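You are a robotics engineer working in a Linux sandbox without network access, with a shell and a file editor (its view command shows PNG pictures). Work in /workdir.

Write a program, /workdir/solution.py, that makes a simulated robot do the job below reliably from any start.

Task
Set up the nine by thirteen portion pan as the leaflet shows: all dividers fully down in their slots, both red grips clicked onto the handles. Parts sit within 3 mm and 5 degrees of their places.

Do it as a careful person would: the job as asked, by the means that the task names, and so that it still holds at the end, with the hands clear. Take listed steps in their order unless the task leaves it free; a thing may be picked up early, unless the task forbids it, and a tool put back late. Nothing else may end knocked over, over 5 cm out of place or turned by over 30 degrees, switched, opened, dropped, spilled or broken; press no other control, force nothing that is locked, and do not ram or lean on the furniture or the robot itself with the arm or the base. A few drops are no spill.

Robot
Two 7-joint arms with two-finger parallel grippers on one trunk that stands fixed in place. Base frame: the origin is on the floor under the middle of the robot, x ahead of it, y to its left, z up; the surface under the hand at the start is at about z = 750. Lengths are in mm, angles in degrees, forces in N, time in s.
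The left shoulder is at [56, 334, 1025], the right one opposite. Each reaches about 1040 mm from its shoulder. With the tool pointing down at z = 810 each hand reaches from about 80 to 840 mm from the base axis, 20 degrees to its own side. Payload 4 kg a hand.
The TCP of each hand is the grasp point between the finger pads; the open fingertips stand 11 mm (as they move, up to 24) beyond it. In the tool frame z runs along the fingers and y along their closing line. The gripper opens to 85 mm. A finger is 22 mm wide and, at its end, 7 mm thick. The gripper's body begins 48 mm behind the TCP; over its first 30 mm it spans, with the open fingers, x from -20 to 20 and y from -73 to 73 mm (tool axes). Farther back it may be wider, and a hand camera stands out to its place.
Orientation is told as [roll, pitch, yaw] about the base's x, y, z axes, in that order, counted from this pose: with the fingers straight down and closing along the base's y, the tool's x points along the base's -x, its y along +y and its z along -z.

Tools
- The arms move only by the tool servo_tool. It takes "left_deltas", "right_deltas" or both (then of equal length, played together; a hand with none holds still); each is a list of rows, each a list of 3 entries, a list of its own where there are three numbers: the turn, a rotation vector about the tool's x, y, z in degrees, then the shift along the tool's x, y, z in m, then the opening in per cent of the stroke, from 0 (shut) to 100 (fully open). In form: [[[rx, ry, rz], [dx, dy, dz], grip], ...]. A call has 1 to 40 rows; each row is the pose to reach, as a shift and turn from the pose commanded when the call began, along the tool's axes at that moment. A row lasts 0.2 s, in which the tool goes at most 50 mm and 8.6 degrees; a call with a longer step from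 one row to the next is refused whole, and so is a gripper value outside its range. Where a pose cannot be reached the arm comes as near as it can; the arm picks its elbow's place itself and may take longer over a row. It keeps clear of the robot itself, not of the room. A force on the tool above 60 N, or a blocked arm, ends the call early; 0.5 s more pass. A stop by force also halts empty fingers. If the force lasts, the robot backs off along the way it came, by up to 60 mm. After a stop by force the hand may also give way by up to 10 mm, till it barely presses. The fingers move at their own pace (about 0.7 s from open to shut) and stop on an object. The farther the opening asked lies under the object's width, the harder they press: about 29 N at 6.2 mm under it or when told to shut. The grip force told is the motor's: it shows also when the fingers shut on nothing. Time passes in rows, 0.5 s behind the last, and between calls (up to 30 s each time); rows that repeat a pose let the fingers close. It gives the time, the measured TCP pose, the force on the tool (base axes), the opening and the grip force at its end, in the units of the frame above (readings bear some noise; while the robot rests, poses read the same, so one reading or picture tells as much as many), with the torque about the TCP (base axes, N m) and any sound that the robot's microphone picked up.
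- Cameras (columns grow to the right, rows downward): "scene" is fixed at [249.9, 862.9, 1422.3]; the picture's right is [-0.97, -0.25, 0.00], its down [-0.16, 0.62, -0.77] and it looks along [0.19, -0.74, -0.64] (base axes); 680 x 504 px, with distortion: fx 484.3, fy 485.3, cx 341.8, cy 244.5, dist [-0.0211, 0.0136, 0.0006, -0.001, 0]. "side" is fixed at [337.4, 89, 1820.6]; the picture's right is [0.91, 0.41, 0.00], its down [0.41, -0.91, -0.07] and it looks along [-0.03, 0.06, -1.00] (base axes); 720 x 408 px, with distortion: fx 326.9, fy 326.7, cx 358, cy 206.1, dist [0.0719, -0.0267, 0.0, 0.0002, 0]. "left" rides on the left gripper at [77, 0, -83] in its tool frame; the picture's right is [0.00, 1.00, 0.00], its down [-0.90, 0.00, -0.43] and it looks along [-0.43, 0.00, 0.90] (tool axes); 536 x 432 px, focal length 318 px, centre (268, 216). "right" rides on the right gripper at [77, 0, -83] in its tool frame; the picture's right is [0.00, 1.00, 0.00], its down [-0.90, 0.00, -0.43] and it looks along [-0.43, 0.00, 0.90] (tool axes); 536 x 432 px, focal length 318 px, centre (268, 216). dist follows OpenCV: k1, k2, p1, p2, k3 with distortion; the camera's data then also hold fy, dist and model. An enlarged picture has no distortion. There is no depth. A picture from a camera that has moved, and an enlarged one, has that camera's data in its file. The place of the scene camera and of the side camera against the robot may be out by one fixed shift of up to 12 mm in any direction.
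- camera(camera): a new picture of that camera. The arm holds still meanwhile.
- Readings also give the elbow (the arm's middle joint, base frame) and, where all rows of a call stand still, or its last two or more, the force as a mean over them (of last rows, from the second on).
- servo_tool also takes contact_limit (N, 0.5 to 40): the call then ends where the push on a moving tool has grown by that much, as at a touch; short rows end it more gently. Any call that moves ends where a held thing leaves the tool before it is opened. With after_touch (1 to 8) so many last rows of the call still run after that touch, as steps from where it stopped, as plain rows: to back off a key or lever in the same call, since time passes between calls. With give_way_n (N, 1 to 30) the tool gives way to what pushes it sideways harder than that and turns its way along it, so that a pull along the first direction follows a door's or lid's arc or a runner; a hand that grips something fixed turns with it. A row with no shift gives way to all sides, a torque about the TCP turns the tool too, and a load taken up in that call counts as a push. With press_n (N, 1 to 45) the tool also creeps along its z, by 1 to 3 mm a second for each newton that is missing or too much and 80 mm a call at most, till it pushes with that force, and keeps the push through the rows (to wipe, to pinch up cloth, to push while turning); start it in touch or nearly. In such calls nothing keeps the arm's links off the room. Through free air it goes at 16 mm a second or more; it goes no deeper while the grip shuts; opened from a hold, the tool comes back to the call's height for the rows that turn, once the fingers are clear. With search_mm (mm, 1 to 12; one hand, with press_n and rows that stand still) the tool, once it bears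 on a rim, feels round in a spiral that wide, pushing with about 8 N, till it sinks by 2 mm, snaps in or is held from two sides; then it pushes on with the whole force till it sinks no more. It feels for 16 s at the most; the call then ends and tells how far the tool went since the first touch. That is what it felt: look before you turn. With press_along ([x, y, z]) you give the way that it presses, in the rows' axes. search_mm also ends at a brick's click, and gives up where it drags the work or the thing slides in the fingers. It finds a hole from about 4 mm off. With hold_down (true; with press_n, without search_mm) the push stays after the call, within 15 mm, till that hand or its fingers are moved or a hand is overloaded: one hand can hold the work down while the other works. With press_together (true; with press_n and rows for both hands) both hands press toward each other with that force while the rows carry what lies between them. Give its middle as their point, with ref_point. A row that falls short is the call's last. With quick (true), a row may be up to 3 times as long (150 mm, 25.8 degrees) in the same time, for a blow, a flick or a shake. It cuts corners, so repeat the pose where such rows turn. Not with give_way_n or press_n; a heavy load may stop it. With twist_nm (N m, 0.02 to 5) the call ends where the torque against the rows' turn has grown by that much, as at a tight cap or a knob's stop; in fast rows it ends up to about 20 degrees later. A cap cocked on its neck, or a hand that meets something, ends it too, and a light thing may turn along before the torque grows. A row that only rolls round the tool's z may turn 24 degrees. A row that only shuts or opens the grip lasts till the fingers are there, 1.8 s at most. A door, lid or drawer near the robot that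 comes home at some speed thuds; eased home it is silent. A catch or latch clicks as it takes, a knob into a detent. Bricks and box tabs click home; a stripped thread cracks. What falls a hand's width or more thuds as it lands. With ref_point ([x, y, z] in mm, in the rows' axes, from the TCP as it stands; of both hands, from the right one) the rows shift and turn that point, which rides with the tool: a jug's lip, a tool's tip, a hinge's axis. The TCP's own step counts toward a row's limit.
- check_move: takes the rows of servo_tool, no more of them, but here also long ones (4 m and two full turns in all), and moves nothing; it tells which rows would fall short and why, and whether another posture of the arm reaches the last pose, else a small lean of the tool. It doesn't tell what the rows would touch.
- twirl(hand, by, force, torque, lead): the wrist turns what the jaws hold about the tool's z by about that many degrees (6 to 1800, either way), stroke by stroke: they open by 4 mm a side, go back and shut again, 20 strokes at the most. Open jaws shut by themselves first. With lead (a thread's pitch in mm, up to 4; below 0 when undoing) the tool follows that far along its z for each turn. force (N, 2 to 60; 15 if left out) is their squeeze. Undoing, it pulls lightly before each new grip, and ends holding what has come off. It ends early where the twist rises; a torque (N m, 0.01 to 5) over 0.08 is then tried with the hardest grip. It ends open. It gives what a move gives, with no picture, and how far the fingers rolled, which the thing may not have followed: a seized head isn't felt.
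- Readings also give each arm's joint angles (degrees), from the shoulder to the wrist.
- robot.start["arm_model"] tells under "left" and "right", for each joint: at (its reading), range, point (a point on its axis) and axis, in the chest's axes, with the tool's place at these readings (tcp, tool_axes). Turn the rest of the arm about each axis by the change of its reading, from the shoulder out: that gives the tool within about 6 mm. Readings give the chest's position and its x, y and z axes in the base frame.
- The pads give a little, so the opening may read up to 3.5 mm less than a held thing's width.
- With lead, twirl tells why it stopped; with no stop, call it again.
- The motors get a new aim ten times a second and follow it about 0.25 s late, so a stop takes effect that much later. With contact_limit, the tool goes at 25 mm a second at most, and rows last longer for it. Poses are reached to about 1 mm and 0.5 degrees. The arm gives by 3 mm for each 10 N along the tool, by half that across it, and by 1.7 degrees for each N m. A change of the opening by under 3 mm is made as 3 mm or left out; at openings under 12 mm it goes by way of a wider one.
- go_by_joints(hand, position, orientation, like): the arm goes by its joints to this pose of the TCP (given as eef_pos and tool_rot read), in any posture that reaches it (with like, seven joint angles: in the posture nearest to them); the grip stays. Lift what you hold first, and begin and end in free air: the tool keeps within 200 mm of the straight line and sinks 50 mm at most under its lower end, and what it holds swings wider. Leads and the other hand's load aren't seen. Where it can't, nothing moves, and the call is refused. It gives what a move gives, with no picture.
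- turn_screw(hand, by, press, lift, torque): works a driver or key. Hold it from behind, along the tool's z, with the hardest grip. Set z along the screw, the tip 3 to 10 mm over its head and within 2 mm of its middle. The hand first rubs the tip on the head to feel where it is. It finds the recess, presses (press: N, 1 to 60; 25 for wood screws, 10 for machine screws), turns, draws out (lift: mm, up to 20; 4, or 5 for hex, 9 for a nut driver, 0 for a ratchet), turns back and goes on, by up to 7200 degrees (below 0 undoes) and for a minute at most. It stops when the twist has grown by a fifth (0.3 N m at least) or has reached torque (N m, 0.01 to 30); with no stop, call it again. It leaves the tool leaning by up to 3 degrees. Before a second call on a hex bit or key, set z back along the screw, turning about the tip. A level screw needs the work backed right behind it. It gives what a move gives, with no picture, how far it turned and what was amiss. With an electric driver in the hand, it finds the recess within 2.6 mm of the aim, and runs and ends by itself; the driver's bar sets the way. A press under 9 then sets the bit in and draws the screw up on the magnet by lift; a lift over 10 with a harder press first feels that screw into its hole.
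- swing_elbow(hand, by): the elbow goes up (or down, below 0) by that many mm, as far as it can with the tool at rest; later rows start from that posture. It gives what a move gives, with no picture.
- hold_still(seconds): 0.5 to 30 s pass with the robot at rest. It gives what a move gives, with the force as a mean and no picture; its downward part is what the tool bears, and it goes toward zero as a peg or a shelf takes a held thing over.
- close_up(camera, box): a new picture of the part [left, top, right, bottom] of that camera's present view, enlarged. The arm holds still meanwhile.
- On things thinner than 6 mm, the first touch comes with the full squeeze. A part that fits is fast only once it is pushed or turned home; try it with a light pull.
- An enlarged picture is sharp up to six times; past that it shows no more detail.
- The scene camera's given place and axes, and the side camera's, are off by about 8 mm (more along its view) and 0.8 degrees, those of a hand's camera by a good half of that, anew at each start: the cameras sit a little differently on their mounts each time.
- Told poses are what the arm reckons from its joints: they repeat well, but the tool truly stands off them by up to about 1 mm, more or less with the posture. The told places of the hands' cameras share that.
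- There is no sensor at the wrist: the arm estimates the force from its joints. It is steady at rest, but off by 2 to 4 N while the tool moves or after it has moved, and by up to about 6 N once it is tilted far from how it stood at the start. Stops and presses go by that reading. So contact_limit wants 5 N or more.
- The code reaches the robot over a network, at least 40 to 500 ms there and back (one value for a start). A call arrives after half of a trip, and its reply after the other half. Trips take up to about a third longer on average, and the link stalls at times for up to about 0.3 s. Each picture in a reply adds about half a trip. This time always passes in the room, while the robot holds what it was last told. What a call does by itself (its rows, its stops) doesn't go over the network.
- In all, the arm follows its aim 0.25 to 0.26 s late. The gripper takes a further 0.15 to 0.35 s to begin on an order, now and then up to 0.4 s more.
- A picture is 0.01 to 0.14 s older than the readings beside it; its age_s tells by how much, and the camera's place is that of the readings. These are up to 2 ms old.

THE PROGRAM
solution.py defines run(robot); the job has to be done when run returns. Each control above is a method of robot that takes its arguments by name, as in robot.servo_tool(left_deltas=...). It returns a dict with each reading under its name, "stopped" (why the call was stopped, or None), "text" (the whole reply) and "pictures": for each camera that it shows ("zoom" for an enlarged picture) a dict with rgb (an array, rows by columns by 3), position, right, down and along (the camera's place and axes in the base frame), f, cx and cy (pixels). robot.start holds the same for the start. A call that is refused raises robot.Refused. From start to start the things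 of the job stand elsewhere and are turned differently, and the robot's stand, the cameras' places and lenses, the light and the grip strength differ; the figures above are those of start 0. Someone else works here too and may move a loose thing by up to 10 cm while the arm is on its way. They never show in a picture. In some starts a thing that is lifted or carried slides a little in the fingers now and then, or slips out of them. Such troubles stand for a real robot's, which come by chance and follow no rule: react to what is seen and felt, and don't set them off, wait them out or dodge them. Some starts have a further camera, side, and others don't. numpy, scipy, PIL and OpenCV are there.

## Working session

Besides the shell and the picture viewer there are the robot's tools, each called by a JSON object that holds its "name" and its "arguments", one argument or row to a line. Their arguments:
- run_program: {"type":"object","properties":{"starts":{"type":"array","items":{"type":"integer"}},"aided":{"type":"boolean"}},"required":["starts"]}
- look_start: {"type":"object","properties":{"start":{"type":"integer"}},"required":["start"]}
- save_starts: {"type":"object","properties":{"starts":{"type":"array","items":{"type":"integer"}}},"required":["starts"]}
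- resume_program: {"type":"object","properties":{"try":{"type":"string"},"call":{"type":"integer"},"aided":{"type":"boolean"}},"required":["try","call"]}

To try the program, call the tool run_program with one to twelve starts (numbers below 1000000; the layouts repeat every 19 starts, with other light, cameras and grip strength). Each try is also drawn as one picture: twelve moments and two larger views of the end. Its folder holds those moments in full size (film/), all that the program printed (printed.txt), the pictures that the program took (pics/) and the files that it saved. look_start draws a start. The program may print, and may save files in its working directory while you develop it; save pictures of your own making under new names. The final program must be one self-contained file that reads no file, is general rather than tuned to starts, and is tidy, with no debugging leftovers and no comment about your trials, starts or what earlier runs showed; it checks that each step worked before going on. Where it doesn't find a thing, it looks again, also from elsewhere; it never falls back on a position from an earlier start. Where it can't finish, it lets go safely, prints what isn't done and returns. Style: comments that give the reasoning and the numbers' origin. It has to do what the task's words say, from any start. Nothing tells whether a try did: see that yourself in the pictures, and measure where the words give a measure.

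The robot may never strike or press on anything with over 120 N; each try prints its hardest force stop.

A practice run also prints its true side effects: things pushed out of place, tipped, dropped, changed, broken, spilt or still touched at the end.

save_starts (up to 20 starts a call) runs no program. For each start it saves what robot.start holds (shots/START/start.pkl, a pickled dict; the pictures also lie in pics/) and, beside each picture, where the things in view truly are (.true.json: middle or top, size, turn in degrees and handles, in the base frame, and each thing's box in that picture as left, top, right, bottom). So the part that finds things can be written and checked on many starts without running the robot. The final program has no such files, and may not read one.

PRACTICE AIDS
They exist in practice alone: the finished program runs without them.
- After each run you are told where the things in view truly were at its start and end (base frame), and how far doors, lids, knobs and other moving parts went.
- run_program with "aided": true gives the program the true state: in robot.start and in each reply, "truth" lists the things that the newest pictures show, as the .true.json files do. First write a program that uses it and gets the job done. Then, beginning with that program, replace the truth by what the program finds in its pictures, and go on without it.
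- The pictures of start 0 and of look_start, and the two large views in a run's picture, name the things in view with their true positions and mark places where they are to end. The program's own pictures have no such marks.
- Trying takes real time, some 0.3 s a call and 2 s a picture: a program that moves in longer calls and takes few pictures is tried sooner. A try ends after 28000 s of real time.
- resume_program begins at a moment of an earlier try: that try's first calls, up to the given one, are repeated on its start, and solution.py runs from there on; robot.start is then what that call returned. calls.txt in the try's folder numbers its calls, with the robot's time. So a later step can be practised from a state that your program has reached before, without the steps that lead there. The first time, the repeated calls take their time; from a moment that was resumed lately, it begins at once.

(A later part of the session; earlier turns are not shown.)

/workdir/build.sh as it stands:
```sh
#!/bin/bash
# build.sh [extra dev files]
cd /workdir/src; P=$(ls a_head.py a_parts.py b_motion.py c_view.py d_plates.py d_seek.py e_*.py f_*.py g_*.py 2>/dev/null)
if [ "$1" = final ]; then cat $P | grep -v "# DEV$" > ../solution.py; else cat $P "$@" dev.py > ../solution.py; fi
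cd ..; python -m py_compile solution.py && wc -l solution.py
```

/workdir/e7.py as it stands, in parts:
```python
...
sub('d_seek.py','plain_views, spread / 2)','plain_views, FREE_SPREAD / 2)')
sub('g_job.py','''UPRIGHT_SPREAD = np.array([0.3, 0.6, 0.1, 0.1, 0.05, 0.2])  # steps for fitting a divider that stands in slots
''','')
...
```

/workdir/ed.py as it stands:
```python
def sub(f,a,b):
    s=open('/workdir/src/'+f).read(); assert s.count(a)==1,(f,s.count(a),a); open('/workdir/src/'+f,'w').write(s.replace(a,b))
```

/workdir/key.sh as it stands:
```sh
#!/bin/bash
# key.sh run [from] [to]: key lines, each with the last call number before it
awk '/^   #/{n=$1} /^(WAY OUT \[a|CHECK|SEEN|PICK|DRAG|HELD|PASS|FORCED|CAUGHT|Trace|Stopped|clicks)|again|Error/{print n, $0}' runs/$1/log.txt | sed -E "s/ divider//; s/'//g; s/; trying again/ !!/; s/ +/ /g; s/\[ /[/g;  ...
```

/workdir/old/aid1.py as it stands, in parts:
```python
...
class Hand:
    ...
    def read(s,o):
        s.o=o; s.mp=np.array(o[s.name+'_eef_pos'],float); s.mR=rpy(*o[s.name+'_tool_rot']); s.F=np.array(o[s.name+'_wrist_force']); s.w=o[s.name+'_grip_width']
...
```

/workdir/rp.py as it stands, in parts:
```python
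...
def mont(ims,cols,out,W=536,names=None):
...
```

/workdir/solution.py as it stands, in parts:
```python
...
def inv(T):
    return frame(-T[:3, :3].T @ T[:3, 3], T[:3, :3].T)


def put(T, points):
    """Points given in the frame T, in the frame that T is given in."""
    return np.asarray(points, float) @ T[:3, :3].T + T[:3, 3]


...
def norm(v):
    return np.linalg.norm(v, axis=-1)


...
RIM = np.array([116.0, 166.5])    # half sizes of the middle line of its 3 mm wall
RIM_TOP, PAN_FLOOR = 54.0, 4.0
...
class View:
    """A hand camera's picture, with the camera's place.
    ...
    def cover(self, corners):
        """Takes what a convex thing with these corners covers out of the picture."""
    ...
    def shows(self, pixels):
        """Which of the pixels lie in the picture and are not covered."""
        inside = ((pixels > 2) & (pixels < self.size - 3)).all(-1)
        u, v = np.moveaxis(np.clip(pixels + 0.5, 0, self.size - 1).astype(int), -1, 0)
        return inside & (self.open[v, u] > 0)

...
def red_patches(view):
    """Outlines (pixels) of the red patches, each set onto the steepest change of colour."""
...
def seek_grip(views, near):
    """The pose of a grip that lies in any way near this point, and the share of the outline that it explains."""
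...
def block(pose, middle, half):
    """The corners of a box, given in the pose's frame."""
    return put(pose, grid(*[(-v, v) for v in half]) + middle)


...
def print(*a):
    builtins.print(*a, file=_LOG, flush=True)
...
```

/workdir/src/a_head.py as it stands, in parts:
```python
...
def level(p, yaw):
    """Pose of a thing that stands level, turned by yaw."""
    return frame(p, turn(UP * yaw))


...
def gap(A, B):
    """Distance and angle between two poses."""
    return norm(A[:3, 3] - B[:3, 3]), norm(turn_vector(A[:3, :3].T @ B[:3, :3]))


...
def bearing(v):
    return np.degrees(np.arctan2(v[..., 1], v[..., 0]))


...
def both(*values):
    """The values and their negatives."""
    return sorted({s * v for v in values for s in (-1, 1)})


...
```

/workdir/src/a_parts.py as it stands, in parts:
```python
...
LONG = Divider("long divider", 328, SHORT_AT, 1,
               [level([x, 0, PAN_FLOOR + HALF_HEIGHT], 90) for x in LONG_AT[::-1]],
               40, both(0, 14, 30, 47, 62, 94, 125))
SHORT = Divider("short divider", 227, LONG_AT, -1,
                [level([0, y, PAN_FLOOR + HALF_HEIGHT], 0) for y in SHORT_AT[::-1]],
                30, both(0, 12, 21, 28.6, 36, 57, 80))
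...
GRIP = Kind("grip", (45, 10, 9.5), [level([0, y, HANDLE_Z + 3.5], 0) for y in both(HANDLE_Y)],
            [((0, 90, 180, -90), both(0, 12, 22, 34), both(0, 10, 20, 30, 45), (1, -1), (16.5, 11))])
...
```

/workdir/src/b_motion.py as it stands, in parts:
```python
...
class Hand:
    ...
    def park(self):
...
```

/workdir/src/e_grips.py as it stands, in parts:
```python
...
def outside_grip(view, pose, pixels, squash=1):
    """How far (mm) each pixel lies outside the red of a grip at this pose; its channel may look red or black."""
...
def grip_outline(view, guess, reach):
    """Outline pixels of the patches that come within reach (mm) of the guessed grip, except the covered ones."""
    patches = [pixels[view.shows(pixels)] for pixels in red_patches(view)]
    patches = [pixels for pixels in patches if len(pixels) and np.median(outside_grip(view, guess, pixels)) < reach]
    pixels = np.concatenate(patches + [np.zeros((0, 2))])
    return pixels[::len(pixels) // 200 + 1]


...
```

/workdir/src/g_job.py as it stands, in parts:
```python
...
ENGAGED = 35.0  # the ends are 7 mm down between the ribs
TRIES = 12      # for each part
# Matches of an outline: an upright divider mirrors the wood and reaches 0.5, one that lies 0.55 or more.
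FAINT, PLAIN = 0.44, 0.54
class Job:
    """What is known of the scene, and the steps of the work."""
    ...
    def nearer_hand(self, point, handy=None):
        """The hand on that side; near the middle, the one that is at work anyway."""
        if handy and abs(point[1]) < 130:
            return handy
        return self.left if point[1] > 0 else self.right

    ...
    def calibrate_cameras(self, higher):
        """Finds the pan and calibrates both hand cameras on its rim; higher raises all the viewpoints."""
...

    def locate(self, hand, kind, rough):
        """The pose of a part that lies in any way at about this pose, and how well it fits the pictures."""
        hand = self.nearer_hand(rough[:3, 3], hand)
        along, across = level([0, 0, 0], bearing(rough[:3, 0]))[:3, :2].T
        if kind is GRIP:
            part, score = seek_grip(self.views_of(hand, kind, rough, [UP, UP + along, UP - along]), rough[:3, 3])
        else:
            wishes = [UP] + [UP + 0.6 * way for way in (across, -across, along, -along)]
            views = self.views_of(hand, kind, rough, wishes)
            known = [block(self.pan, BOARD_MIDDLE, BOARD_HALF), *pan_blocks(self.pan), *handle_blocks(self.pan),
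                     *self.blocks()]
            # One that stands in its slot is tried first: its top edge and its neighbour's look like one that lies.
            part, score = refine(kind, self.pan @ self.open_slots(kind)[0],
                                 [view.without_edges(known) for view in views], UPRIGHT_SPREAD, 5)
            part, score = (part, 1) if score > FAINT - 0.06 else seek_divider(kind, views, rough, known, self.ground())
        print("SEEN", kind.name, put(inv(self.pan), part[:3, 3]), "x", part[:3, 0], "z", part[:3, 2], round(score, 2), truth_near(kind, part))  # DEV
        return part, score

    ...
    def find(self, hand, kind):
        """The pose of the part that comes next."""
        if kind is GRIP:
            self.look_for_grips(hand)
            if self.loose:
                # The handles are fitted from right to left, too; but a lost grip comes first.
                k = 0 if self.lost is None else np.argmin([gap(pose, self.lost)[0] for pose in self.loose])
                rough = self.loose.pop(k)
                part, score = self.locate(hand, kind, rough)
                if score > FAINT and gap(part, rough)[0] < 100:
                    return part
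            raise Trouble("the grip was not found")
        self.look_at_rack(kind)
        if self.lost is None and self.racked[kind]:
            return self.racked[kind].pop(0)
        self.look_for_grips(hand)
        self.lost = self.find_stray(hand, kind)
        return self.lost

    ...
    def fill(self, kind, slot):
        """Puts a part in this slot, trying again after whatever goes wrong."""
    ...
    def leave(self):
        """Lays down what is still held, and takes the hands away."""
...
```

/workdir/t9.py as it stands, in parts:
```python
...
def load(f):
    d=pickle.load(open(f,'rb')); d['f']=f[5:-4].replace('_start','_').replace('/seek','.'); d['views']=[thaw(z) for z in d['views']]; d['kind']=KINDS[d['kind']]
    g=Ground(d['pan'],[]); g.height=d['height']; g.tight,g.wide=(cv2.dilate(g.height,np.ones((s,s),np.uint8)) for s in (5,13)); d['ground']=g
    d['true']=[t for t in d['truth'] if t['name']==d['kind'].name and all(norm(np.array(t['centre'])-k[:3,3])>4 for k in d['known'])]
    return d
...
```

```bash
cd /workdir && ./build.sh final >/dev/null && cat > t56.py <<'EOF'
import pickle,glob,sys,types,copy
import numpy as np
src=open('solution.py').read(); exec(compile(src,'sol','exec'))
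np.set_printoptions(precision=1,suppress=True,legacy='1.25')
def thaw(f):
    v=View.__new__(View); v.hand=types.SimpleNamespace(lens=f['lens'],offset=f['offset'],name=f['name'])
    v.rgb=f['rgb'].astype(np.float32); v.told=f['told']; v.f=f['f']; v.centre=f['centre']; v.open=f['open'].copy(); v.size=np.array(v.rgb.shape[1::-1]); return v
def rim_blocks(pan):
    return [block(pan,[s*RIM[0],0,RIM_TOP],[2,RIM[1],1]) for s in (-1,1)]+[block(pan,[0,s*RIM[1],RIM_TOP],[RIM[0],2,1]) for s in (-1,1)]
for f in sorted(glob.glob('held/seek_*.pkl'))[int(sys.argv[1])::2]:
    for d in pickle.load(open(f,'rb')):
        ts=[t for t in d['truth'] if 'grip' in t['name']]
        t=min(ts,key=lambda t:norm(t['centre']-d['near']))
        res=[]
        va=[thaw(x) for x in d['views']]; vb=[thaw(x) for x in d['views']]
        for v in vb:
            for b in rim_blocks(d['pan']): v.cover(b)
        na,nb=[sum(v.shows(p).sum() for v in vs for p in red_patches(v)) for vs in (va,vb)]
        if na-nb<10: continue
        for vs in (va,vb):
            p,s=seek_grip(vs,d['near']); res.append(f"{np.round(p[:3,3]-t['centre']).astype(int)} z{p[2,2]:.1f} s{s:.2f}")
        print(f[10:-4],d['n'],put(inv(d['pan']),d['near']).round().astype(int),'tilt',t['tilt'],na,nb,' | '.join(res),flush=True)
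EOF
(python t56.py 1 > /tmp/a.txt 2>&1 &); python t56.py 0; sleep 20; cat /tmp/a.txt
```

```text
033_start166 544 [ -50 -195   10] tilt 180 1581 1459 [ 0 -2  3] z-1.0 s0.58 | [ 1 -2 -2] z-1.0 s0.58
033_start173 474 [-198  -41    9] tilt 0 2400 2358 [0 1 0] z1.0 s0.68 | [0 1 0] z1.0 s0.68
038_start179 525 [ -66 -168   64] tilt 0 2132 1728 [0 1 1] z1.0 s0.81 | [1 1 1] z1.0 s0.73
038_start181 782 [-191  -67    8] tilt 0 1648 1570 [-1  0 -1] z1.0 s0.77 | [-1  0 -2] z1.0 s0.82
038_start181 814 [-196  134   10] tilt 0 1646 1597 [-1  0  1] z1.0 s0.70 | [-2  1  1] z1.0 s0.71
038_start181 836 [-196  136   10] tilt 0 1651 1596 [-1  0  1] z1.0 s0.76 | [-1  0  1] z1.0 s0.76
038_start183 648 [-170  114    8] tilt 0 1363 1282 [ 0 -1 -1] z1.0 s0.79 | [ 0 -1 -1] z1.0 s0.85
038_start185 536 [ -79 -194   39] tilt 47 1760 1681 [ 0  1 -1] z0.7 s0.92 | [ 0  1 -1] z0.7 s0.91
041_start193 557 [-161  120   20] tilt 0 1391 1290 [-2 -3 11] z1.0 s0.43 | [-1 -1  3] z1.0 s0.49
041_start193 568 [-161  120   20] tilt 0 1390 1292 [-1 -1  4] z1.0 s0.46 | [-1 -1  4] z1.0 s0.49
041_start193 579 [-160  120   20] tilt 0 1387 1282 [-2 -3 10] z1.0 s0.42 | [-1 -1  3] z1.0 s0.47
041_start193 590 [-161  120   20] tilt 0 1392 1293 [-2 -3 11] z1.0 s0.43 | [-1 -1  3] z1.0 s0.49
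041_start193 601 [-160  121   12] tilt 0 1392 1286 [-1 -1  3] z1.0 s0.47 | [-1 -1  3] z1.0 s0.50
041_start195 521 [-182   46    9] tilt 0 1435 1407 [-1 -1  0] z1.0 s0.63 | [-1 -1  1] z1.0 s0.66
041_start197 681 [-156  -96   10] tilt 101 1947 1834 [0 1 1] z0.1 s0.75 | [1 1 0] z1.0 s0.86
033_start172 693 [-151   75    9] tilt 0 1828 1699 [-1  1  0] z1.0 s0.66 | [0 1 0] z1.0 s0.71
033_start172 711 [-150   73    9] tilt 0 1813 1672 [0 1 0] z1.0 s0.72 | [0 1 0] z1.0 s0.79
033_start176 559 [-181   46    9] tilt 0 1576 1548 [-1  0  0] z1.0 s0.73 | [-1  0  0] z1.0 s0.74
033_start176 573 [-176   77    8] tilt 0 1598 1554 [-1  1 -1] z1.0 s0.66 | [-1  1 -1] z1.0 s0.68
038_start180 533 [-191 -174   10] tilt 0 1403 1374 [0 0 1] z1.0 s0.79 | [0 0 1] z1.0 s0.80
038_start180 582 [-177   36    9] tilt 0 1600 1516 [0 0 0] z1.0 s0.72 | [-1  0  1] z1.0 s0.73
038_start186 498 [-165 -147    9] tilt 0 1548 1477 [1 0 0] z1.0 s0.78 | [1 0 0] z1.0 s0.82
038_start186 528 [-177   23    8] tilt 0 1578 1497 [-1  0  5] z1.0 s0.46 | [ 1  0 -1] z1.0 s0.62
038_start188 485 [-186   23    9] tilt 0 1453 1384 [-1  1  0] z1.0 s0.85 | [-1  1  0] z1.0 s0.89
038_start188 503 [-188   24    9] tilt 0 1448 1379 [-1  2  0] z1.0 s0.86 | [-1  2  0] z1.0 s0.90
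041_start190 739 [-198  -90    4] tilt 0 2440 2370 [ 1 -1 -5] z1.0 s0.84 | [ 1 -1 -5] z1.0 s0.84
041_start190 761 [-200  -89    5] tilt 0 2397 2330 [ 1 -1 -4] z1.0 s0.76 | [ 1 -1 -4] z1.0 s0.76
041_start190 794 [-173   21    8] tilt 0 1549 1475 [ 2  0 -1] z1.0 s0.50 | [ 2  0 -2] z1.0 s0.53
041_start192 1077 [-197  -40   10] tilt 0 2394 2343 [0 1 1] z1.0 s0.86 | [0 1 1] z1.0 s0.87
041_start192 1095 [-198  -42   10] tilt 0 2324 2282 [0 1 1] z1.0 s0.84 | [0 1 1] z1.0 s0.85
041_start196 517 [ -97 -118   61] tilt 4 1667 1515 [ 0  1 -1] z1.0 s0.84 | [ 0  1 -1] z1.0 s0.83
041_start198 993 [ -93 -154   63] tilt 0 1694 1333 [1 0 0] z1.0 s0.84 | [1 0 0] z1.0 s0.85
```

```bash
cd /workdir && cat > t57.py <<'EOF'
exec(open('t56.py').read().split("for f in sorted")[0])
from rp import mont
ims=[]
for f,n in (('041_start193',557),('041_start197',681)):
    d=[d for d in pickle.load(open(f'held/seek_{f}.pkl','rb')) if d['n']==n][0]
    vb=[thaw(x) for x in d['views']]
    for v in vb:
        for b in rim_blocks(d['pan']): v.cover(b)
    p,s=seek_grip(vb,d['near'])
    for v in vb:
        im=(v.rgb*(0.6+0.4*v.open[...,None])).astype(np.uint8)[...,::-1].copy()
        px=grip_outline(v,p,8); m=outside_grip(v,p,px)
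        for q,e in zip(px,m): cv2.circle(im,tuple(np.rint(q).astype(int).tolist()),2,(0,255,0) if abs(e)<0.7 else (255,0,0) if e<0 else (0,255,255),-1)
        ims.append(im)
mont(ims,3,'v/a.png',500)
EOF
python t57.py
```

```text
(no output)
```

View /workdir/v/a.png

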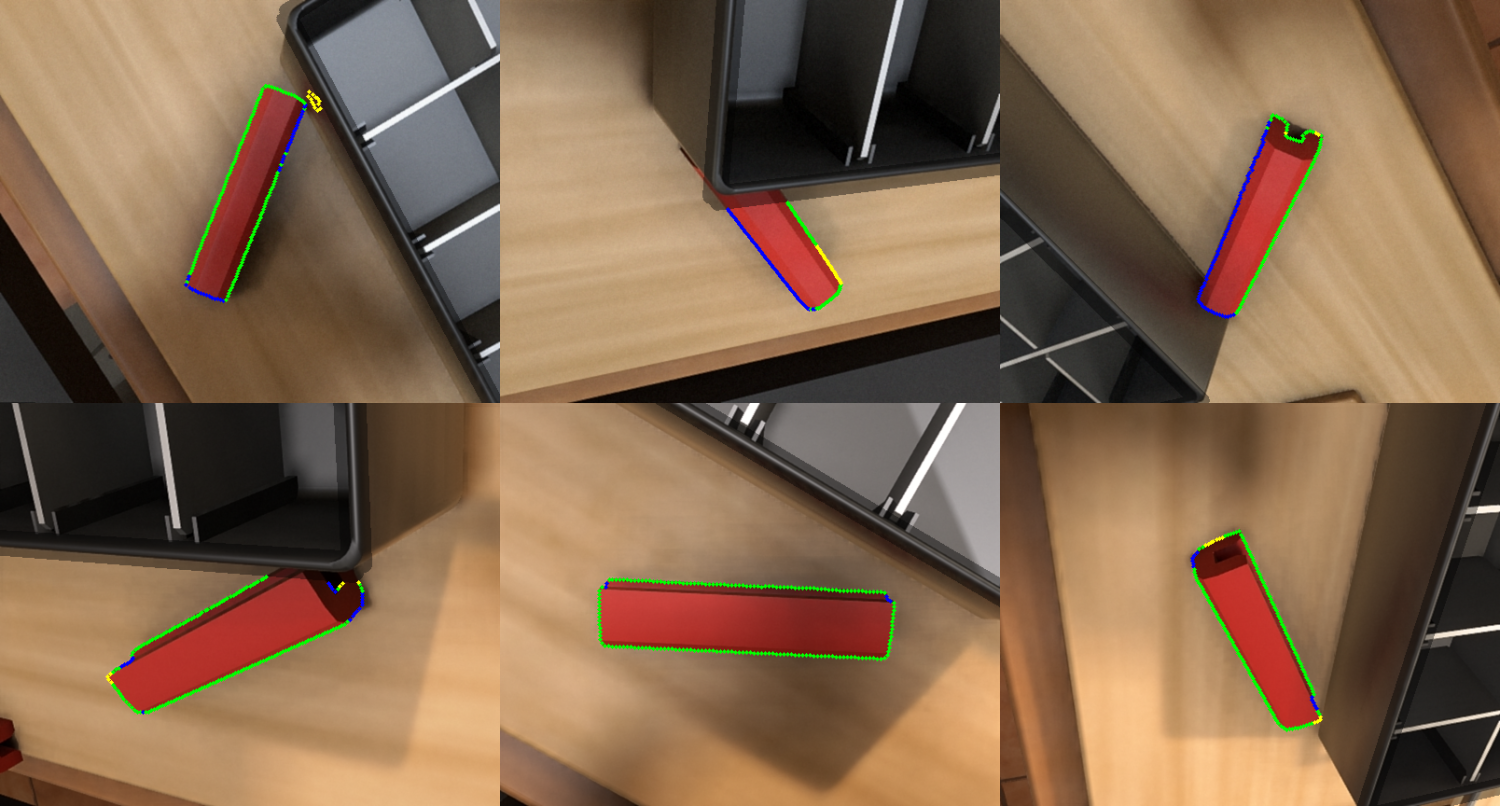

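```bash
cd /workdir && ./key.sh 041_start192; echo; ./key.sh 041_start198
```

```text
#45 FORCED DROP row 13 of 17
#46 a long slipped out of the left hand !!
#65 SEEN long [67.3 36.1 32.4] x [0.1 -1. -0.2] z [1. 0.1 0.] 0.8 err [1 1 -1] tilt 89
#65 PICK long left [560.2 45.6 794.4] {roll 90 along -6 lean 0 depth 11 skew 0}
#81 HELD [0.4 0.5 -0.9] [-0.7 -0.1 0.3] 0.49 err [1 0 -1] tilt 15
#81 PASS right {roll 0 along 47 lean 0 depth 25 skew 0}
#320 FORCED DROP row 1 of 13
#321 a short slipped out of the right hand !!
#342 SEEN short [-93.9 -284.9 24.5] x [1. -0. 0.] z [-0. 0.7 0.7] 0.63 err [1 1 -1] tilt 44
#342 PICK short right [399.8 -275.3 786.5] {roll 0 along 21 lean 0 depth 25 skew 15}
#385 FORCED DROP row 5 of 12
#386 a short slipped out of the right hand !!
#406 SEEN short [-43.7 -216.1 6.7] x [-1. -0.1 0.] z [-0.1 1. -0.1] 0.8 err [1 0 1] tilt 99
#406 DRAG right [0.4 28.8 -20.9] 0 [95.5 9.9 0.]
#432 SEEN short [47.2 -203.9 5.7] x [-1. -0.1 0.] z [-0.1 1. -0.1] 0.78 err [0 0 1] tilt 97
#432 DRAG right [34.6 29.2 -19.7] 0 [-127.2 -14.1 0.]
#455 SEEN short [2.5 -204.7 6.2] x [1. 0.1 -0.] z [-0.1 1. -0.1] 0.77 err [1 1 1] tilt 97
#455 DRAG right [-79.7 -27.9 -2.9] 0 [-87.3 -11. 0.]
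#481 SEEN short [0.6 -205.3 6.] x [-1. -0.1 0.] z [-0.1 1. -0.1] 0.77 err [0 0 1] tilt 97
#481 DRAG right [-79.2 27.8 -2.9] 0 [51.9 -2.6 0.]
#507 SEEN short [49.5 -206.5 6.] x [-1. -0.1 0.] z [-0.1 1. -0.1] 0.78 err [1 0 1] tilt 98
#507 DRAG right [0.3 29.1 -20.] 0 [-55.7 -6.1 0.]
#532 SEEN short [30.4 -206.1 5.9] x [1. 0.1 -0.] z [-0.1 1. -0.1] 0.8 err [1 0 1] tilt 98
#532 DRAG right [56.5 -27.8 -13.4] 0 [21.5 10.6 0.]
#558 SEEN short [49.7 -198.2 1.8] x [-1. -0.1 0.] z [-0.1 1. 0.] 0.75 err [1 0 1] tilt 90
#558 DRAG right [-56.7 28. 0.4] 0 [-19.9 -2.1 0.]
#565 the short cant be got into the open !!
#582 SEEN short [28.6 -200.7 2.1] x [1. 0.1 0.] z [-0.1 1. 0.] 0.76 err [1 1 1] tilt 90
#582 DRAG right [56.8 -28. 0.5] 0 [4. 0.4 0.]
#606 SEEN short [35.7 -199.9 2.1] x [1. 0.1 0.] z [-0.1 1. 0.] 0.77 err [1 1 1] tilt 90
#606 DRAG right [79.5 -30.1 -16.1] 0 [-43.8 -4.6 0.]
#630 SEEN short [-10.5 -200.1 1.5] x [1. 0.1 -0.] z [-0.1 1. 0.] 0.74 err [0 1 1] tilt 90
#630 DRAG right [-79.5 -28. 0.2] 0 [-35.8 4. 0.]
#656 SEEN short [-46.1 -196.6 1.7] x [1. 0.1 -0.] z [-0.1 1. 0.] 0.75 err [0 0 1] tilt 90
#656 DRAG left [-34.1 -30.1 -6.] 0 [-135.8 -7. 0.]
#687 SEEN short [-180.4 -201.5 1.5] x [1. 0. -0.] z [-0. 1. 0.] 0.82 err [1 0 0] tilt 90
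#687 DRAG right [-0. -28. 0.2] 0 [4.9 6.3 0.]
#714 SEEN short [-174.9 -195.4 1.7] x [1. 0. 0.] z [-0. 1. 0.] 0.81 err [1 0 1] tilt 90
#716 PICK short left [317.8 -185.7 763.7] {roll 90 along -12 lean 35 depth 2 skew 0}
#732 HELD [0.9 4.8 -2.4] [0.1 0.2 12.9] 0.82 err [1 2 -1] tilt 89
#735 the short is caught under something !!
#757 SEEN short [-171.9 -196.3 1.6] x [1. 0.1 0.] z [-0.1 1. 0.] 0.82 err [0 1 1] tilt 90
#759 PICK short left [321. -186.4 763.6] {roll 90 along -12 lean -35 depth 2 skew 0}
#777 HELD [2.6 4.6 -2.1] [0.3 0. 13.5] 0.82 err [1 1 0] tilt 89
#780 the short is caught under something !!
#801 SEEN short [-168.6 -196.4 1.7] x [-1. -0.1 -0.] z [-0.1 1. 0.] 0.82 err [0 1 1] tilt 90
#801 PICK short right [324.1 -186.4 763.7] {roll -90 along 12 lean -25 depth 2 skew 0}
#816 a short slipped out of the right hand !!
#839 SEEN short [-171.9 -211.9 1.6] x [-1. -0.1 0.] z [-0.1 1. 0.] 0.82 err [0 0 1] tilt 90
#839 DRAG right [0.1 28. 0.2] 0 [-3.6 15.6 0.]
#867 SEEN short [-175.3 -196. 1.7] x [1. 0. 0.] z [-0. 1. 0.] 0.81 err [1 0 1] tilt 90
#867 PICK short right [317.6 -185.9 763.7] {roll 90 along 12 lean -25 depth 2 skew 0}
#887 HELD [-0.2 0.1 -1.] [0.7 0.1 -2.4] 0.65 err [0 1 1] tilt 89
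#913 SEEN short [0.3 0.2 53.5] x [-1. 0.3 -0.] z [0.3 1. 0.] 0.76 err [0 1 1] tilt 87
#916 PICK short left [493.2 10.1 815.5] {roll -90 along 12 lean 35 depth 2 skew 3}
#924 the fingers missed the short !!
#942 SEEN short [0.5 -0.5 52.4] x [1. -0.3 0.] z [0.3 1. 0.] 0.76 err [0 0 -1] tilt 87
#946 PICK short right [493.2 9.5 814.4] {roll 90 along -12 lean -35 depth 2 skew -2}
#954 the fingers missed the short !!
#972 SEEN short [0.8 -0.5 52.3] x [1. -0.3 0.] z [0.3 1. 0.] 0.78 err [1 1 -1] tilt 87
#972 PICK short left [493. 9.6 814.3] {roll 90 along -12 lean 25 depth 2 skew -2}
#992 HELD [0.4 -0.3 -1.5] [-0.7 0.2 -0.4] 0.68 err [1 0 1] tilt 45
#992 PASS right {roll 0 along 36 lean 0 depth 25 skew 0}
#1077 SEEN grip [-197.3 -40.3 9.9] x [-1. 0.2 0.] z [0. 0. 1.] 0.86 err [0 1 1] tilt 0
#1077 PICK grip right [295.4 -30.1 771.9] {roll 0 along 0 lean 0 depth 16.5 skew 0}
#1082 FORCED DROP row 5 of 7
#1083 a grip slipped out of the right hand !!
#1095 SEEN grip [-198.2 -42.2 10.1] x [-1. 0.2 0.] z [0. 0. 1.] 0.84 err [0 1 1] tilt 0
#1095 PICK grip right [294.6 -32.2 772.1] {roll 0 along 0 lean 0 depth 16.5 skew 0}
#1107 clicks 0 2.5729668068761384
#1113 clicks 1 -1.661708146332444
#1120 CHECK [-0.5 0.6 -0.] [-1.7 -0.7 0.] 0.79 err [0 1 0] tilt 0
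#1131 SEEN grip [-204.4 64.2 8.6] x [0.4 -0.9 0.] z [0. 0. 1.] 0.79 err [1 0 0] tilt 0
#1131 PICK grip left [288.8 75.3 770.6] {roll 0 along 0 lean 0 depth 16.5 skew 0}
#1143 clicks 1 -1.2501574630712184
#1150 CHECK [-0.6 -0.1 -0.9] [1.6 -0. 0.2] 0.88 err [0 0 -1] tilt 0

#80 FORCED DROP row 4 of 17
#81 a long slipped out of the left hand !!
#102 SEEN long [-40.8 215.2 4.4] x [-1. -0. -0.] z [0. -1. -0.2] 0.84 err [1 0 -1] tilt 100
#102 DRAG left [-0. -27.5 -15.4] 0 [-98.5 -17.4 0.]
#131 SEEN long [-133.9 197. 1.6] x [-1. 0. -0.] z [-0. -1. -0.] 0.78 err [1 0 1] tilt 90
#133 PICK long right [312.8 197.2 763.6] {roll 90 along 6 lean 35 depth 2 skew 0}
#142 WAY OUT [array([0. 0. 32.]) array([0.4 45.  32.])]
#146 the long is caught under something !!
#166 SEEN long [-130.7 221.5 5.1] x [1. -0. 0.] z [-0. -1. -0.2] 0.85 err [0 0 -1] tilt 102
#166 DRAG left [0. 27.5 -5.4] 0 [-22.7 -7.8 0.]
#194 SEEN long [-131.4 220.6 4.9] x [-1. 0. -0.] z [-0. -1. -0.2] 0.85 err [1 0 -1] tilt 102
#194 DRAG left [-0. -27.5 -5.4] 0 [-8.5 -22.5 0.]
#222 SEEN long [-131.5 219.7 5.1] x [-1. 0. 0.] z [-0. -1. -0.2] 0.85 err [1 0 0] tilt 101
#222 DRAG left [0. -27.5 -5.4] 0 [-23.7 -4. 0.]
#251 SEEN long [-132.5 219.7 5.2] x [-1. 0. -0.] z [-0. -1. -0.2] 0.86 err [1 0 0] tilt 101
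#251 DRAG left [-0. -27.5 -5.2] 0 [-8.5 -22.4 0.]
#278 SEEN long [-132.2 219.5 4.8] x [-1. 0. -0.] z [-0. -1. -0.2] 0.86 err [1 0 0] tilt 101
#278 DRAG left [-0. -27.5 -5.4] 0 [-23.7 -4. 0.]
#307 SEEN long [-134.2 218.4 4.8] x [-1. 0. -0.] z [-0. -1. -0.2] 0.85 err [1 0 0] tilt 101
#307 DRAG left [-0. -27.5 -5.] 0 [-8.5 -22.4 0.]
#334 SEEN long [-133.8 218.4 4.8] x [-1. 0. -0.] z [-0. -1. -0.2] 0.86 err [1 0 0] tilt 101
#334 DRAG left [-0. -27.5 -5.1] 0 [-19.7 -3.3 0.]
#343 the long cant be got into the open !!
#363 SEEN long [-134.8 217.9 4.7] x [-1. 0. -0.] z [-0. -1. -0.2] 0.85 err [0 0 0] tilt 101
#363 DRAG left [-0. -27.6 -5.] 0 [-3.7 -19.7 0.]
#390 SEEN long [-134.4 217.4 4.8] x [-1. 0. -0.] z [-0. -1. -0.2] 0.86 err [0 0 0] tilt 101
#390 DRAG left [-0. -27.5 -15.6] 0 [136. -1.4 0.]
#416 SEEN long [-129.8 217.3 4.5] x [-1. 0. 0.] z [-0. -1. -0.2] 0.83 err [1 1 -1] tilt 100
#430 SEEN long [-129.6 216.8 4.6] x [-1. 0. -0.] z [-0. -1. -0.2] 0.85 err [1 0 0] tilt 100
#430 DRAG left [-0. -27.6 -4.9] 0 [-24. 0.2 0.]
#458 SEEN long [-130.6 217.1 4.6] x [-1. 0. -0.] z [-0. -1. -0.2] 0.86 err [0 0 0] tilt 100
#458 DRAG left [-0. -27.6 -4.8] 0 [-3.6 -19.7 0.]
#484 SEEN long [-130.7 216.5 4.7] x [1. -0. 0.] z [-0. -1. -0.2] 0.86 err [1 0 0] tilt 100
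#484 DRAG right [-24.5 27.6 -4.9] 0 [60. -22.4 0.]
#512 SEEN long [-109. 211.6 1.2] x [1. -0. 0.] z [-0. -1. 0.] 0.81 err [1 1 0] tilt 90
#512 DRAG left [0. 28. 0.1] 0 [-44. 0.2 0.]
#540 SEEN long [-148.8 209.9 0.9] x [-1. 0. -0.] z [-0. -1. 0.] 0.8 err [0 0 0] tilt 90
#540 PICK long left [298.5 210.4 762.9] {roll 90 along 12 lean -25 depth 2 skew 0}
#548 WAY OUT [array([0. 0. 32.]) array([0.3 30.  32.])]
#549 a long slipped out of the left hand !!
#571 SEEN long [-148.4 230.5 12.2] x [1. -0.1 -0.] z [-0.1 -0.8 -0.5] 0.79 err [1 0 -1] tilt 123
#571 PICK long left [298.7 231.1 774.2] {roll 180 along -30 lean -10 depth 25 skew 45}
#576 WAY OUT [array([0. 0. 12.]) array([23.  19.3 12.])]
#586 HELD [0.5 -0.8 -3.5] [-0.8 0.1 -0.1] 0.63 err [1 1 0] tilt 166
#597 HELD [-1.4 0.7 0.5] [0.3 0. -0.] 0.8 err [1 0 0] tilt 91
#597 PASS right {roll 0 along 0 lean 0 depth 25 skew -15}
#788 FORCED DROP row 1 of 13
#789 a short slipped out of the right hand !!
#810 SEEN short [-90.2 -285.8 28.2] x [-1. 0. -0.] z [-0. 0.1 1.] 0.67 err [0 2 -3] tilt 9
#810 PICK short right [356.9 -285.3 790.2] {roll 0 along -21 lean 0 depth 25 skew -6}
#853 FORCED DROP row 4 of 12
#854 a short slipped out of the right hand !!
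#874 SEEN short [-50.5 -205.8 22.1] x [-1. -0. -0.] z [-0. 0. 1.] 0.61 err [1 3 -1] tilt 8
#874 PICK short right [396.6 -205.2 784.1] {roll 0 along 21 lean 0 depth 25 skew -2}
#880 WAY OUT [array([0. 0. 3.]) array([0.1 -15.  3.])]
#890 HELD [0.6 -0.5 0.8] [0.7 -0.5 -0.1] 0.72 err [1 1 -1] tilt 0
#971 SEEN grip [-205.4 -101.1 9.4] x [0.4 -0.9 -0.] z [-0. -0. 1.] 0.85 err [1 1 0] tilt 0
#971 PICK grip right [241.7 -100.2 771.4] {roll 0 along 0 lean 0 depth 16.5 skew 0}
#978 FORCED DROP row 5 of 14
#979 a grip slipped out of the right hand !!
#993 SEEN grip [-92.8 -153.5 63.1] x [-0.9 0.5 -0.] z [-0. 0. 1.] 0.84 err [1 0 0] tilt 0
#993 PICK grip right [354.1 -152.6 825.1] {roll 0 along 0 lean 0 depth 16.5 skew 0}
#1005 clicks 1 -4.991255082540988
#1012 CHECK [-0.8 -0.1 -0.6] [0. -0.5 -0.3] 0.81 err [0 1 -1] tilt 0
#1022 SEEN grip [-224.3 69.8 8.6] x [-0.2 -1. 0.] z [0. -0. 1.] 0.89 err [1 0 0] tilt 0
#1022 PICK grip left [222.6 71.3 770.6] {roll 0 along 0 lean 0 depth 16.5 skew 0}
#1034 clicks 1 -11.112872890400922
#1041 CHECK [-0.7 -0.2 -1.4] [0. 0.2 -0.] 0.85 err [1 0 -1] tilt 0
```

```bash
cd /workdir && python - <<'EOF'
from ed import sub
sub('g_job.py','TRIES = 12      # for each part','TRIES = 16      # for each part')
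sub('g_job.py','''    def locate(self, hand, kind, rough):
        """The pose of a part that lies in any way at about this pose, and how well it fits the pictures."""
        hand = self.nearer_hand(rough[:3, 3], hand)
        along, across = level([0, 0, 0], bearing(rough[:3, 0]))[:3, :2].T
''','''    def locate(self, hand, kind, rough, swing=0):
        """The pose of a part that lies in any way at about this pose, and how well it fits the pictures.

        swing turns the viewpoints round the part.
        """
        hand = self.nearer_hand(rough[:3, 3], hand)
        along, across = level([0, 0, 0], bearing(rough[:3, 0]) + swing)[:3, :2].T
''')
sub('g_job.py','''                part, score = self.locate(hand, kind, rough)
                if score > FAINT and gap(part, rough)[0] < 100:
                    return part
''','''                # From one side the pan may hide some of it.
                for swing in both(0, 50):
                    part, score = self.locate(hand, kind, rough, swing)
                    if score > FAINT and gap(part, rough)[0] < 100:
                        return part
''')
EOF
grep -n "^def both" -A4 src/a_head.py
cat > src/x_grip2.py <<'EOF'


def run(robot):
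    job = Job(robot)
    job.pan = None
    for hand in job.hands: hand.park()
    job.calibrate_cameras(0)
    job.done = [(k, s) for k in (LONG, SHORT) for s in k.slots] + [(GRIP, GRIP.slots[0])]
    global FAINT
    keep = job.locate
    def locate(hand, kind, rough, swing=0):
        part, score = keep(hand, kind, rough, swing)
        return part, score * (swing == both(0, 50)[-1] or kind is not GRIP)
    job.locate = locate
    job.fill(GRIP, GRIP.slots[1])
    job.leave()
EOF
./build.sh x_grip2.py; head -3 runs/041_start193/calls.txt; grep -n "^546\b" runs/041_start193/calls.txt
```

```text
113:def both(*values):
114-    """The values and their negatives."""
115-    return sorted({s * v for v in values for s in (-1, 1)})
116-
117-
2391 solution.py
1 5.7 s go_by_joints
2 12.1 s go_by_joints
3 17.1 s servo_tool
546:546 1438.0 s servo_tool
```

{"name": "resume_program", "arguments": {
  "try": "041_start193",
  "call": 547,
  "aided": true
}}

```text
start 193: the program ran to its end; ended at 1649 s after 73 calls; force stops 0; side effects: none; picture: runs/042_start193/film.png
truly, at the start (base frame, mm): portion pan middle [450.0, 94.0, 789.0], turned -90.0 degrees; long divider middle [400.0, 427.0, 793.0], turned 0.0 degrees; long divider middle [400.0, 387.0, 793.0], turned 0.0 degrees; long divider middle [400.0, 347.0, 793.0], turned 0.0 degrees; short divider middle [342.0, -156.0, 793.0], turned 0.0 degrees; short divider middle [342.0, -186.0, 793.0], turned 0.0 degrees; short divider middle [342.0, -216.0, 793.0], turned 0.0 degrees; short divider middle [342.0, -246.0, 793.0], turned 0.0 degrees; short divider middle [342.0, -276.0, 793.0], turned 0.0 degrees; short divider middle [343.0, -306.0, 793.0], turned 0.0 degrees; silicone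 grip middle [240.0, 180.0, 771.0], turned 140.0 degrees; silicone grip middle [253.0, 5.0, 771.0], turned 137.0 degrees; short divider holder middle [342.0, -231.0, 773.0], turned -90.0 degrees; beech pastry board middle [400.0, 72.0, 756.0], turned -90.0 degrees; long divider holder middle [400.0, 387.0, 773.0], turned -90.0 degrees; pan leaflet middle [744.0, 179.0, 883.0], turned -85.0 degrees
truly, at the end (base frame, mm): portion pan middle [451.0, 93.0, 789.0], turned -90.0 degrees; long divider middle [394.0, 93.0, 789.0], turned -90.0 degrees; long divider middle [451.0, 93.0, 789.0], turned -90.0 degrees; long divider middle [508.0, 93.0, 789.0], turned -90.0 degrees; short divider middle [451.0, 211.0, 789.0], turned 0.0 degrees; short divider middle [451.0, 164.0, 789.0], turned 0.0 degrees; short divider middle [451.0, 116.0, 789.0], turned 0.0 degrees; short divider middle [452.0, 69.0, 789.0], turned 0.0 degrees; short divider middle [452.0, 22.0, 789.0], turned 0.0 degrees; short divider middle [451.0, -25.0, 789.0], turned 0.0 degrees; silicone grip middle [450.0, 293.0, 812.0], turned 90.0 degrees; silicone grip middle [451.0, -107.0, 812.0], turned 90.0 degrees; plastic measure middle [460.0, -584.0, 753.0], turned 178.0 degrees; long divider holder middle [400.0, 385.0, 773.0], turned -90.0 degrees; plastic measure middle [640.0, -560.0, 752.0], turned 10.0 degrees; plastic measure middle [620.0, -692.0, 753.0], turned -5.0 degrees
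```

```bash
cd /workdir && ./key.sh 042_start193; grep -n "FAINT, PLAIN" src/*.py
```

```text
#41 SEEN grip [-159.7 121.6 7.3] x [0.8 0.6 -0.] z [-0. 0. 1.] 0.76 err [-1 -1 -2] tilt 0
#47 SEEN grip [-161.5 120.9 18.6] x [-0.8 -0.6 -0.3] z [-0.2 -0.2 1.] 0.43 err [-3 -2 10] tilt 0
#53 SEEN grip [-159.6 121.4 8.8] x [0.8 0.6 0.] z [0. -0.1 1.] 0.69 err [-1 -1 0] tilt 0
#53 PICK grip left [290.4 213.8 770.8] {roll 0 along -12 lean 0 depth 11 skew 0}
#65 clicks 1 -1.8470756085093853
#72 CHECK [-1.1 -0. -0.6] [1.5 0.7 -0.2] 0.64 err [-1 -1 -1] tilt 0
src/g_job.py:10:FAINT, PLAIN = 0.44, 0.54
```

```bash
cd /workdir && python - <<'EOF'
from ed import sub
sub('g_job.py','''                rough = self.loose.pop(k)
                # From one side the pan may hide some of it.
                for swing in both(0, 50):
                    part, score = self.locate(hand, kind, rough, swing)
                    if score > FAINT and gap(part, rough)[0] < 100:
                        return part
''','''                rough, fits = self.loose.pop(k), []
                # From one side the pan may hide some of it.
                for swing in (0, 50, -50):
                    fits.append(self.locate(hand, kind, rough, swing))
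                    if fits[-1][1] > PLAIN:
                        break
                part, score = max(fits, key=lambda fit: fit[1])
                if score > FAINT and gap(part, rough)[0] < 100:
                    return part
''')
EOF
./build.sh final && python lint.py; awk 'length>120' solution.py; cp solution.py old/final_043.py; grep -n -i -E "DEV|debug|truth|open\(|pickle|start [0-9]|trial|earlier run" solution.py; sed -n 1,60p solution.py
```

```text
2305 solution.py
['                print(f"{trouble}; trying again")', '                    print(f"{trouble}; trying again")', '            print(f"a {kind.name} looks raised; trying again")', '                print(trouble)', '        print("All nine dividers are down in their slots and both grips have clicked on.")', '        print(f"Stopped, as {trouble}. Not in place: {\', \'.join(missing)}.")']
"""Sets up the portion pan as its leaflet shows: three long dividers, six short ones, two red grips.

The slots leave about a millimetre of play, less than the cameras' told places are off. So the hand
cameras are first calibrated on the pan's rim, and while one hand lowers a divider the other one
watches it. Each divider is then felt to be down at both ends; each grip has to be heard to click and
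seen on its handle. A part that slips or is moved is sought in the pictures and taken from where it lies.

Lengths are in mm, angles in degrees, forces in N; poses are 4 x 4 matrices in the base frame.
The weights in the costs only rank choices; what must not happen is ruled out by separate limits.
"""
import copy
import functools
import itertools

import cv2
import numpy as np
from scipy import ndimage
from scipy.optimize import least_squares
from scipy.spatial import ConvexHull, cKDTree
from scipy.spatial.transform import Rotation

X, Y, UP = np.eye(3)


class Trouble(Exception):
    """A step did not work out."""


class Dropped(Trouble):
    """The fingers have lost what they held."""

    def __init__(self, message, hand):
        super().__init__(message)
        self.hand = hand


# ---------------------------------------------------------------- geometry

def turn(vector):
    """Rotation matrix of a rotation vector in degrees."""
    return cv2.Rodrigues(np.radians(np.asarray(vector, float)))[0]


def turn_vector(R):
    return Rotation.from_matrix(R).as_rotvec(degrees=True)


def frame(p=(0, 0, 0), R=np.eye(3)):
    T = np.eye(4)
    T[:3, :3], T[:3, 3] = R, p
    return T


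def level(p, yaw):
    """Pose of a thing that stands level, turned by yaw."""
    return frame(p, turn(UP * yaw))


def inv(T):
    return frame(-T[:3, :3].T @ T[:3, 3], T[:3, :3].T)
```

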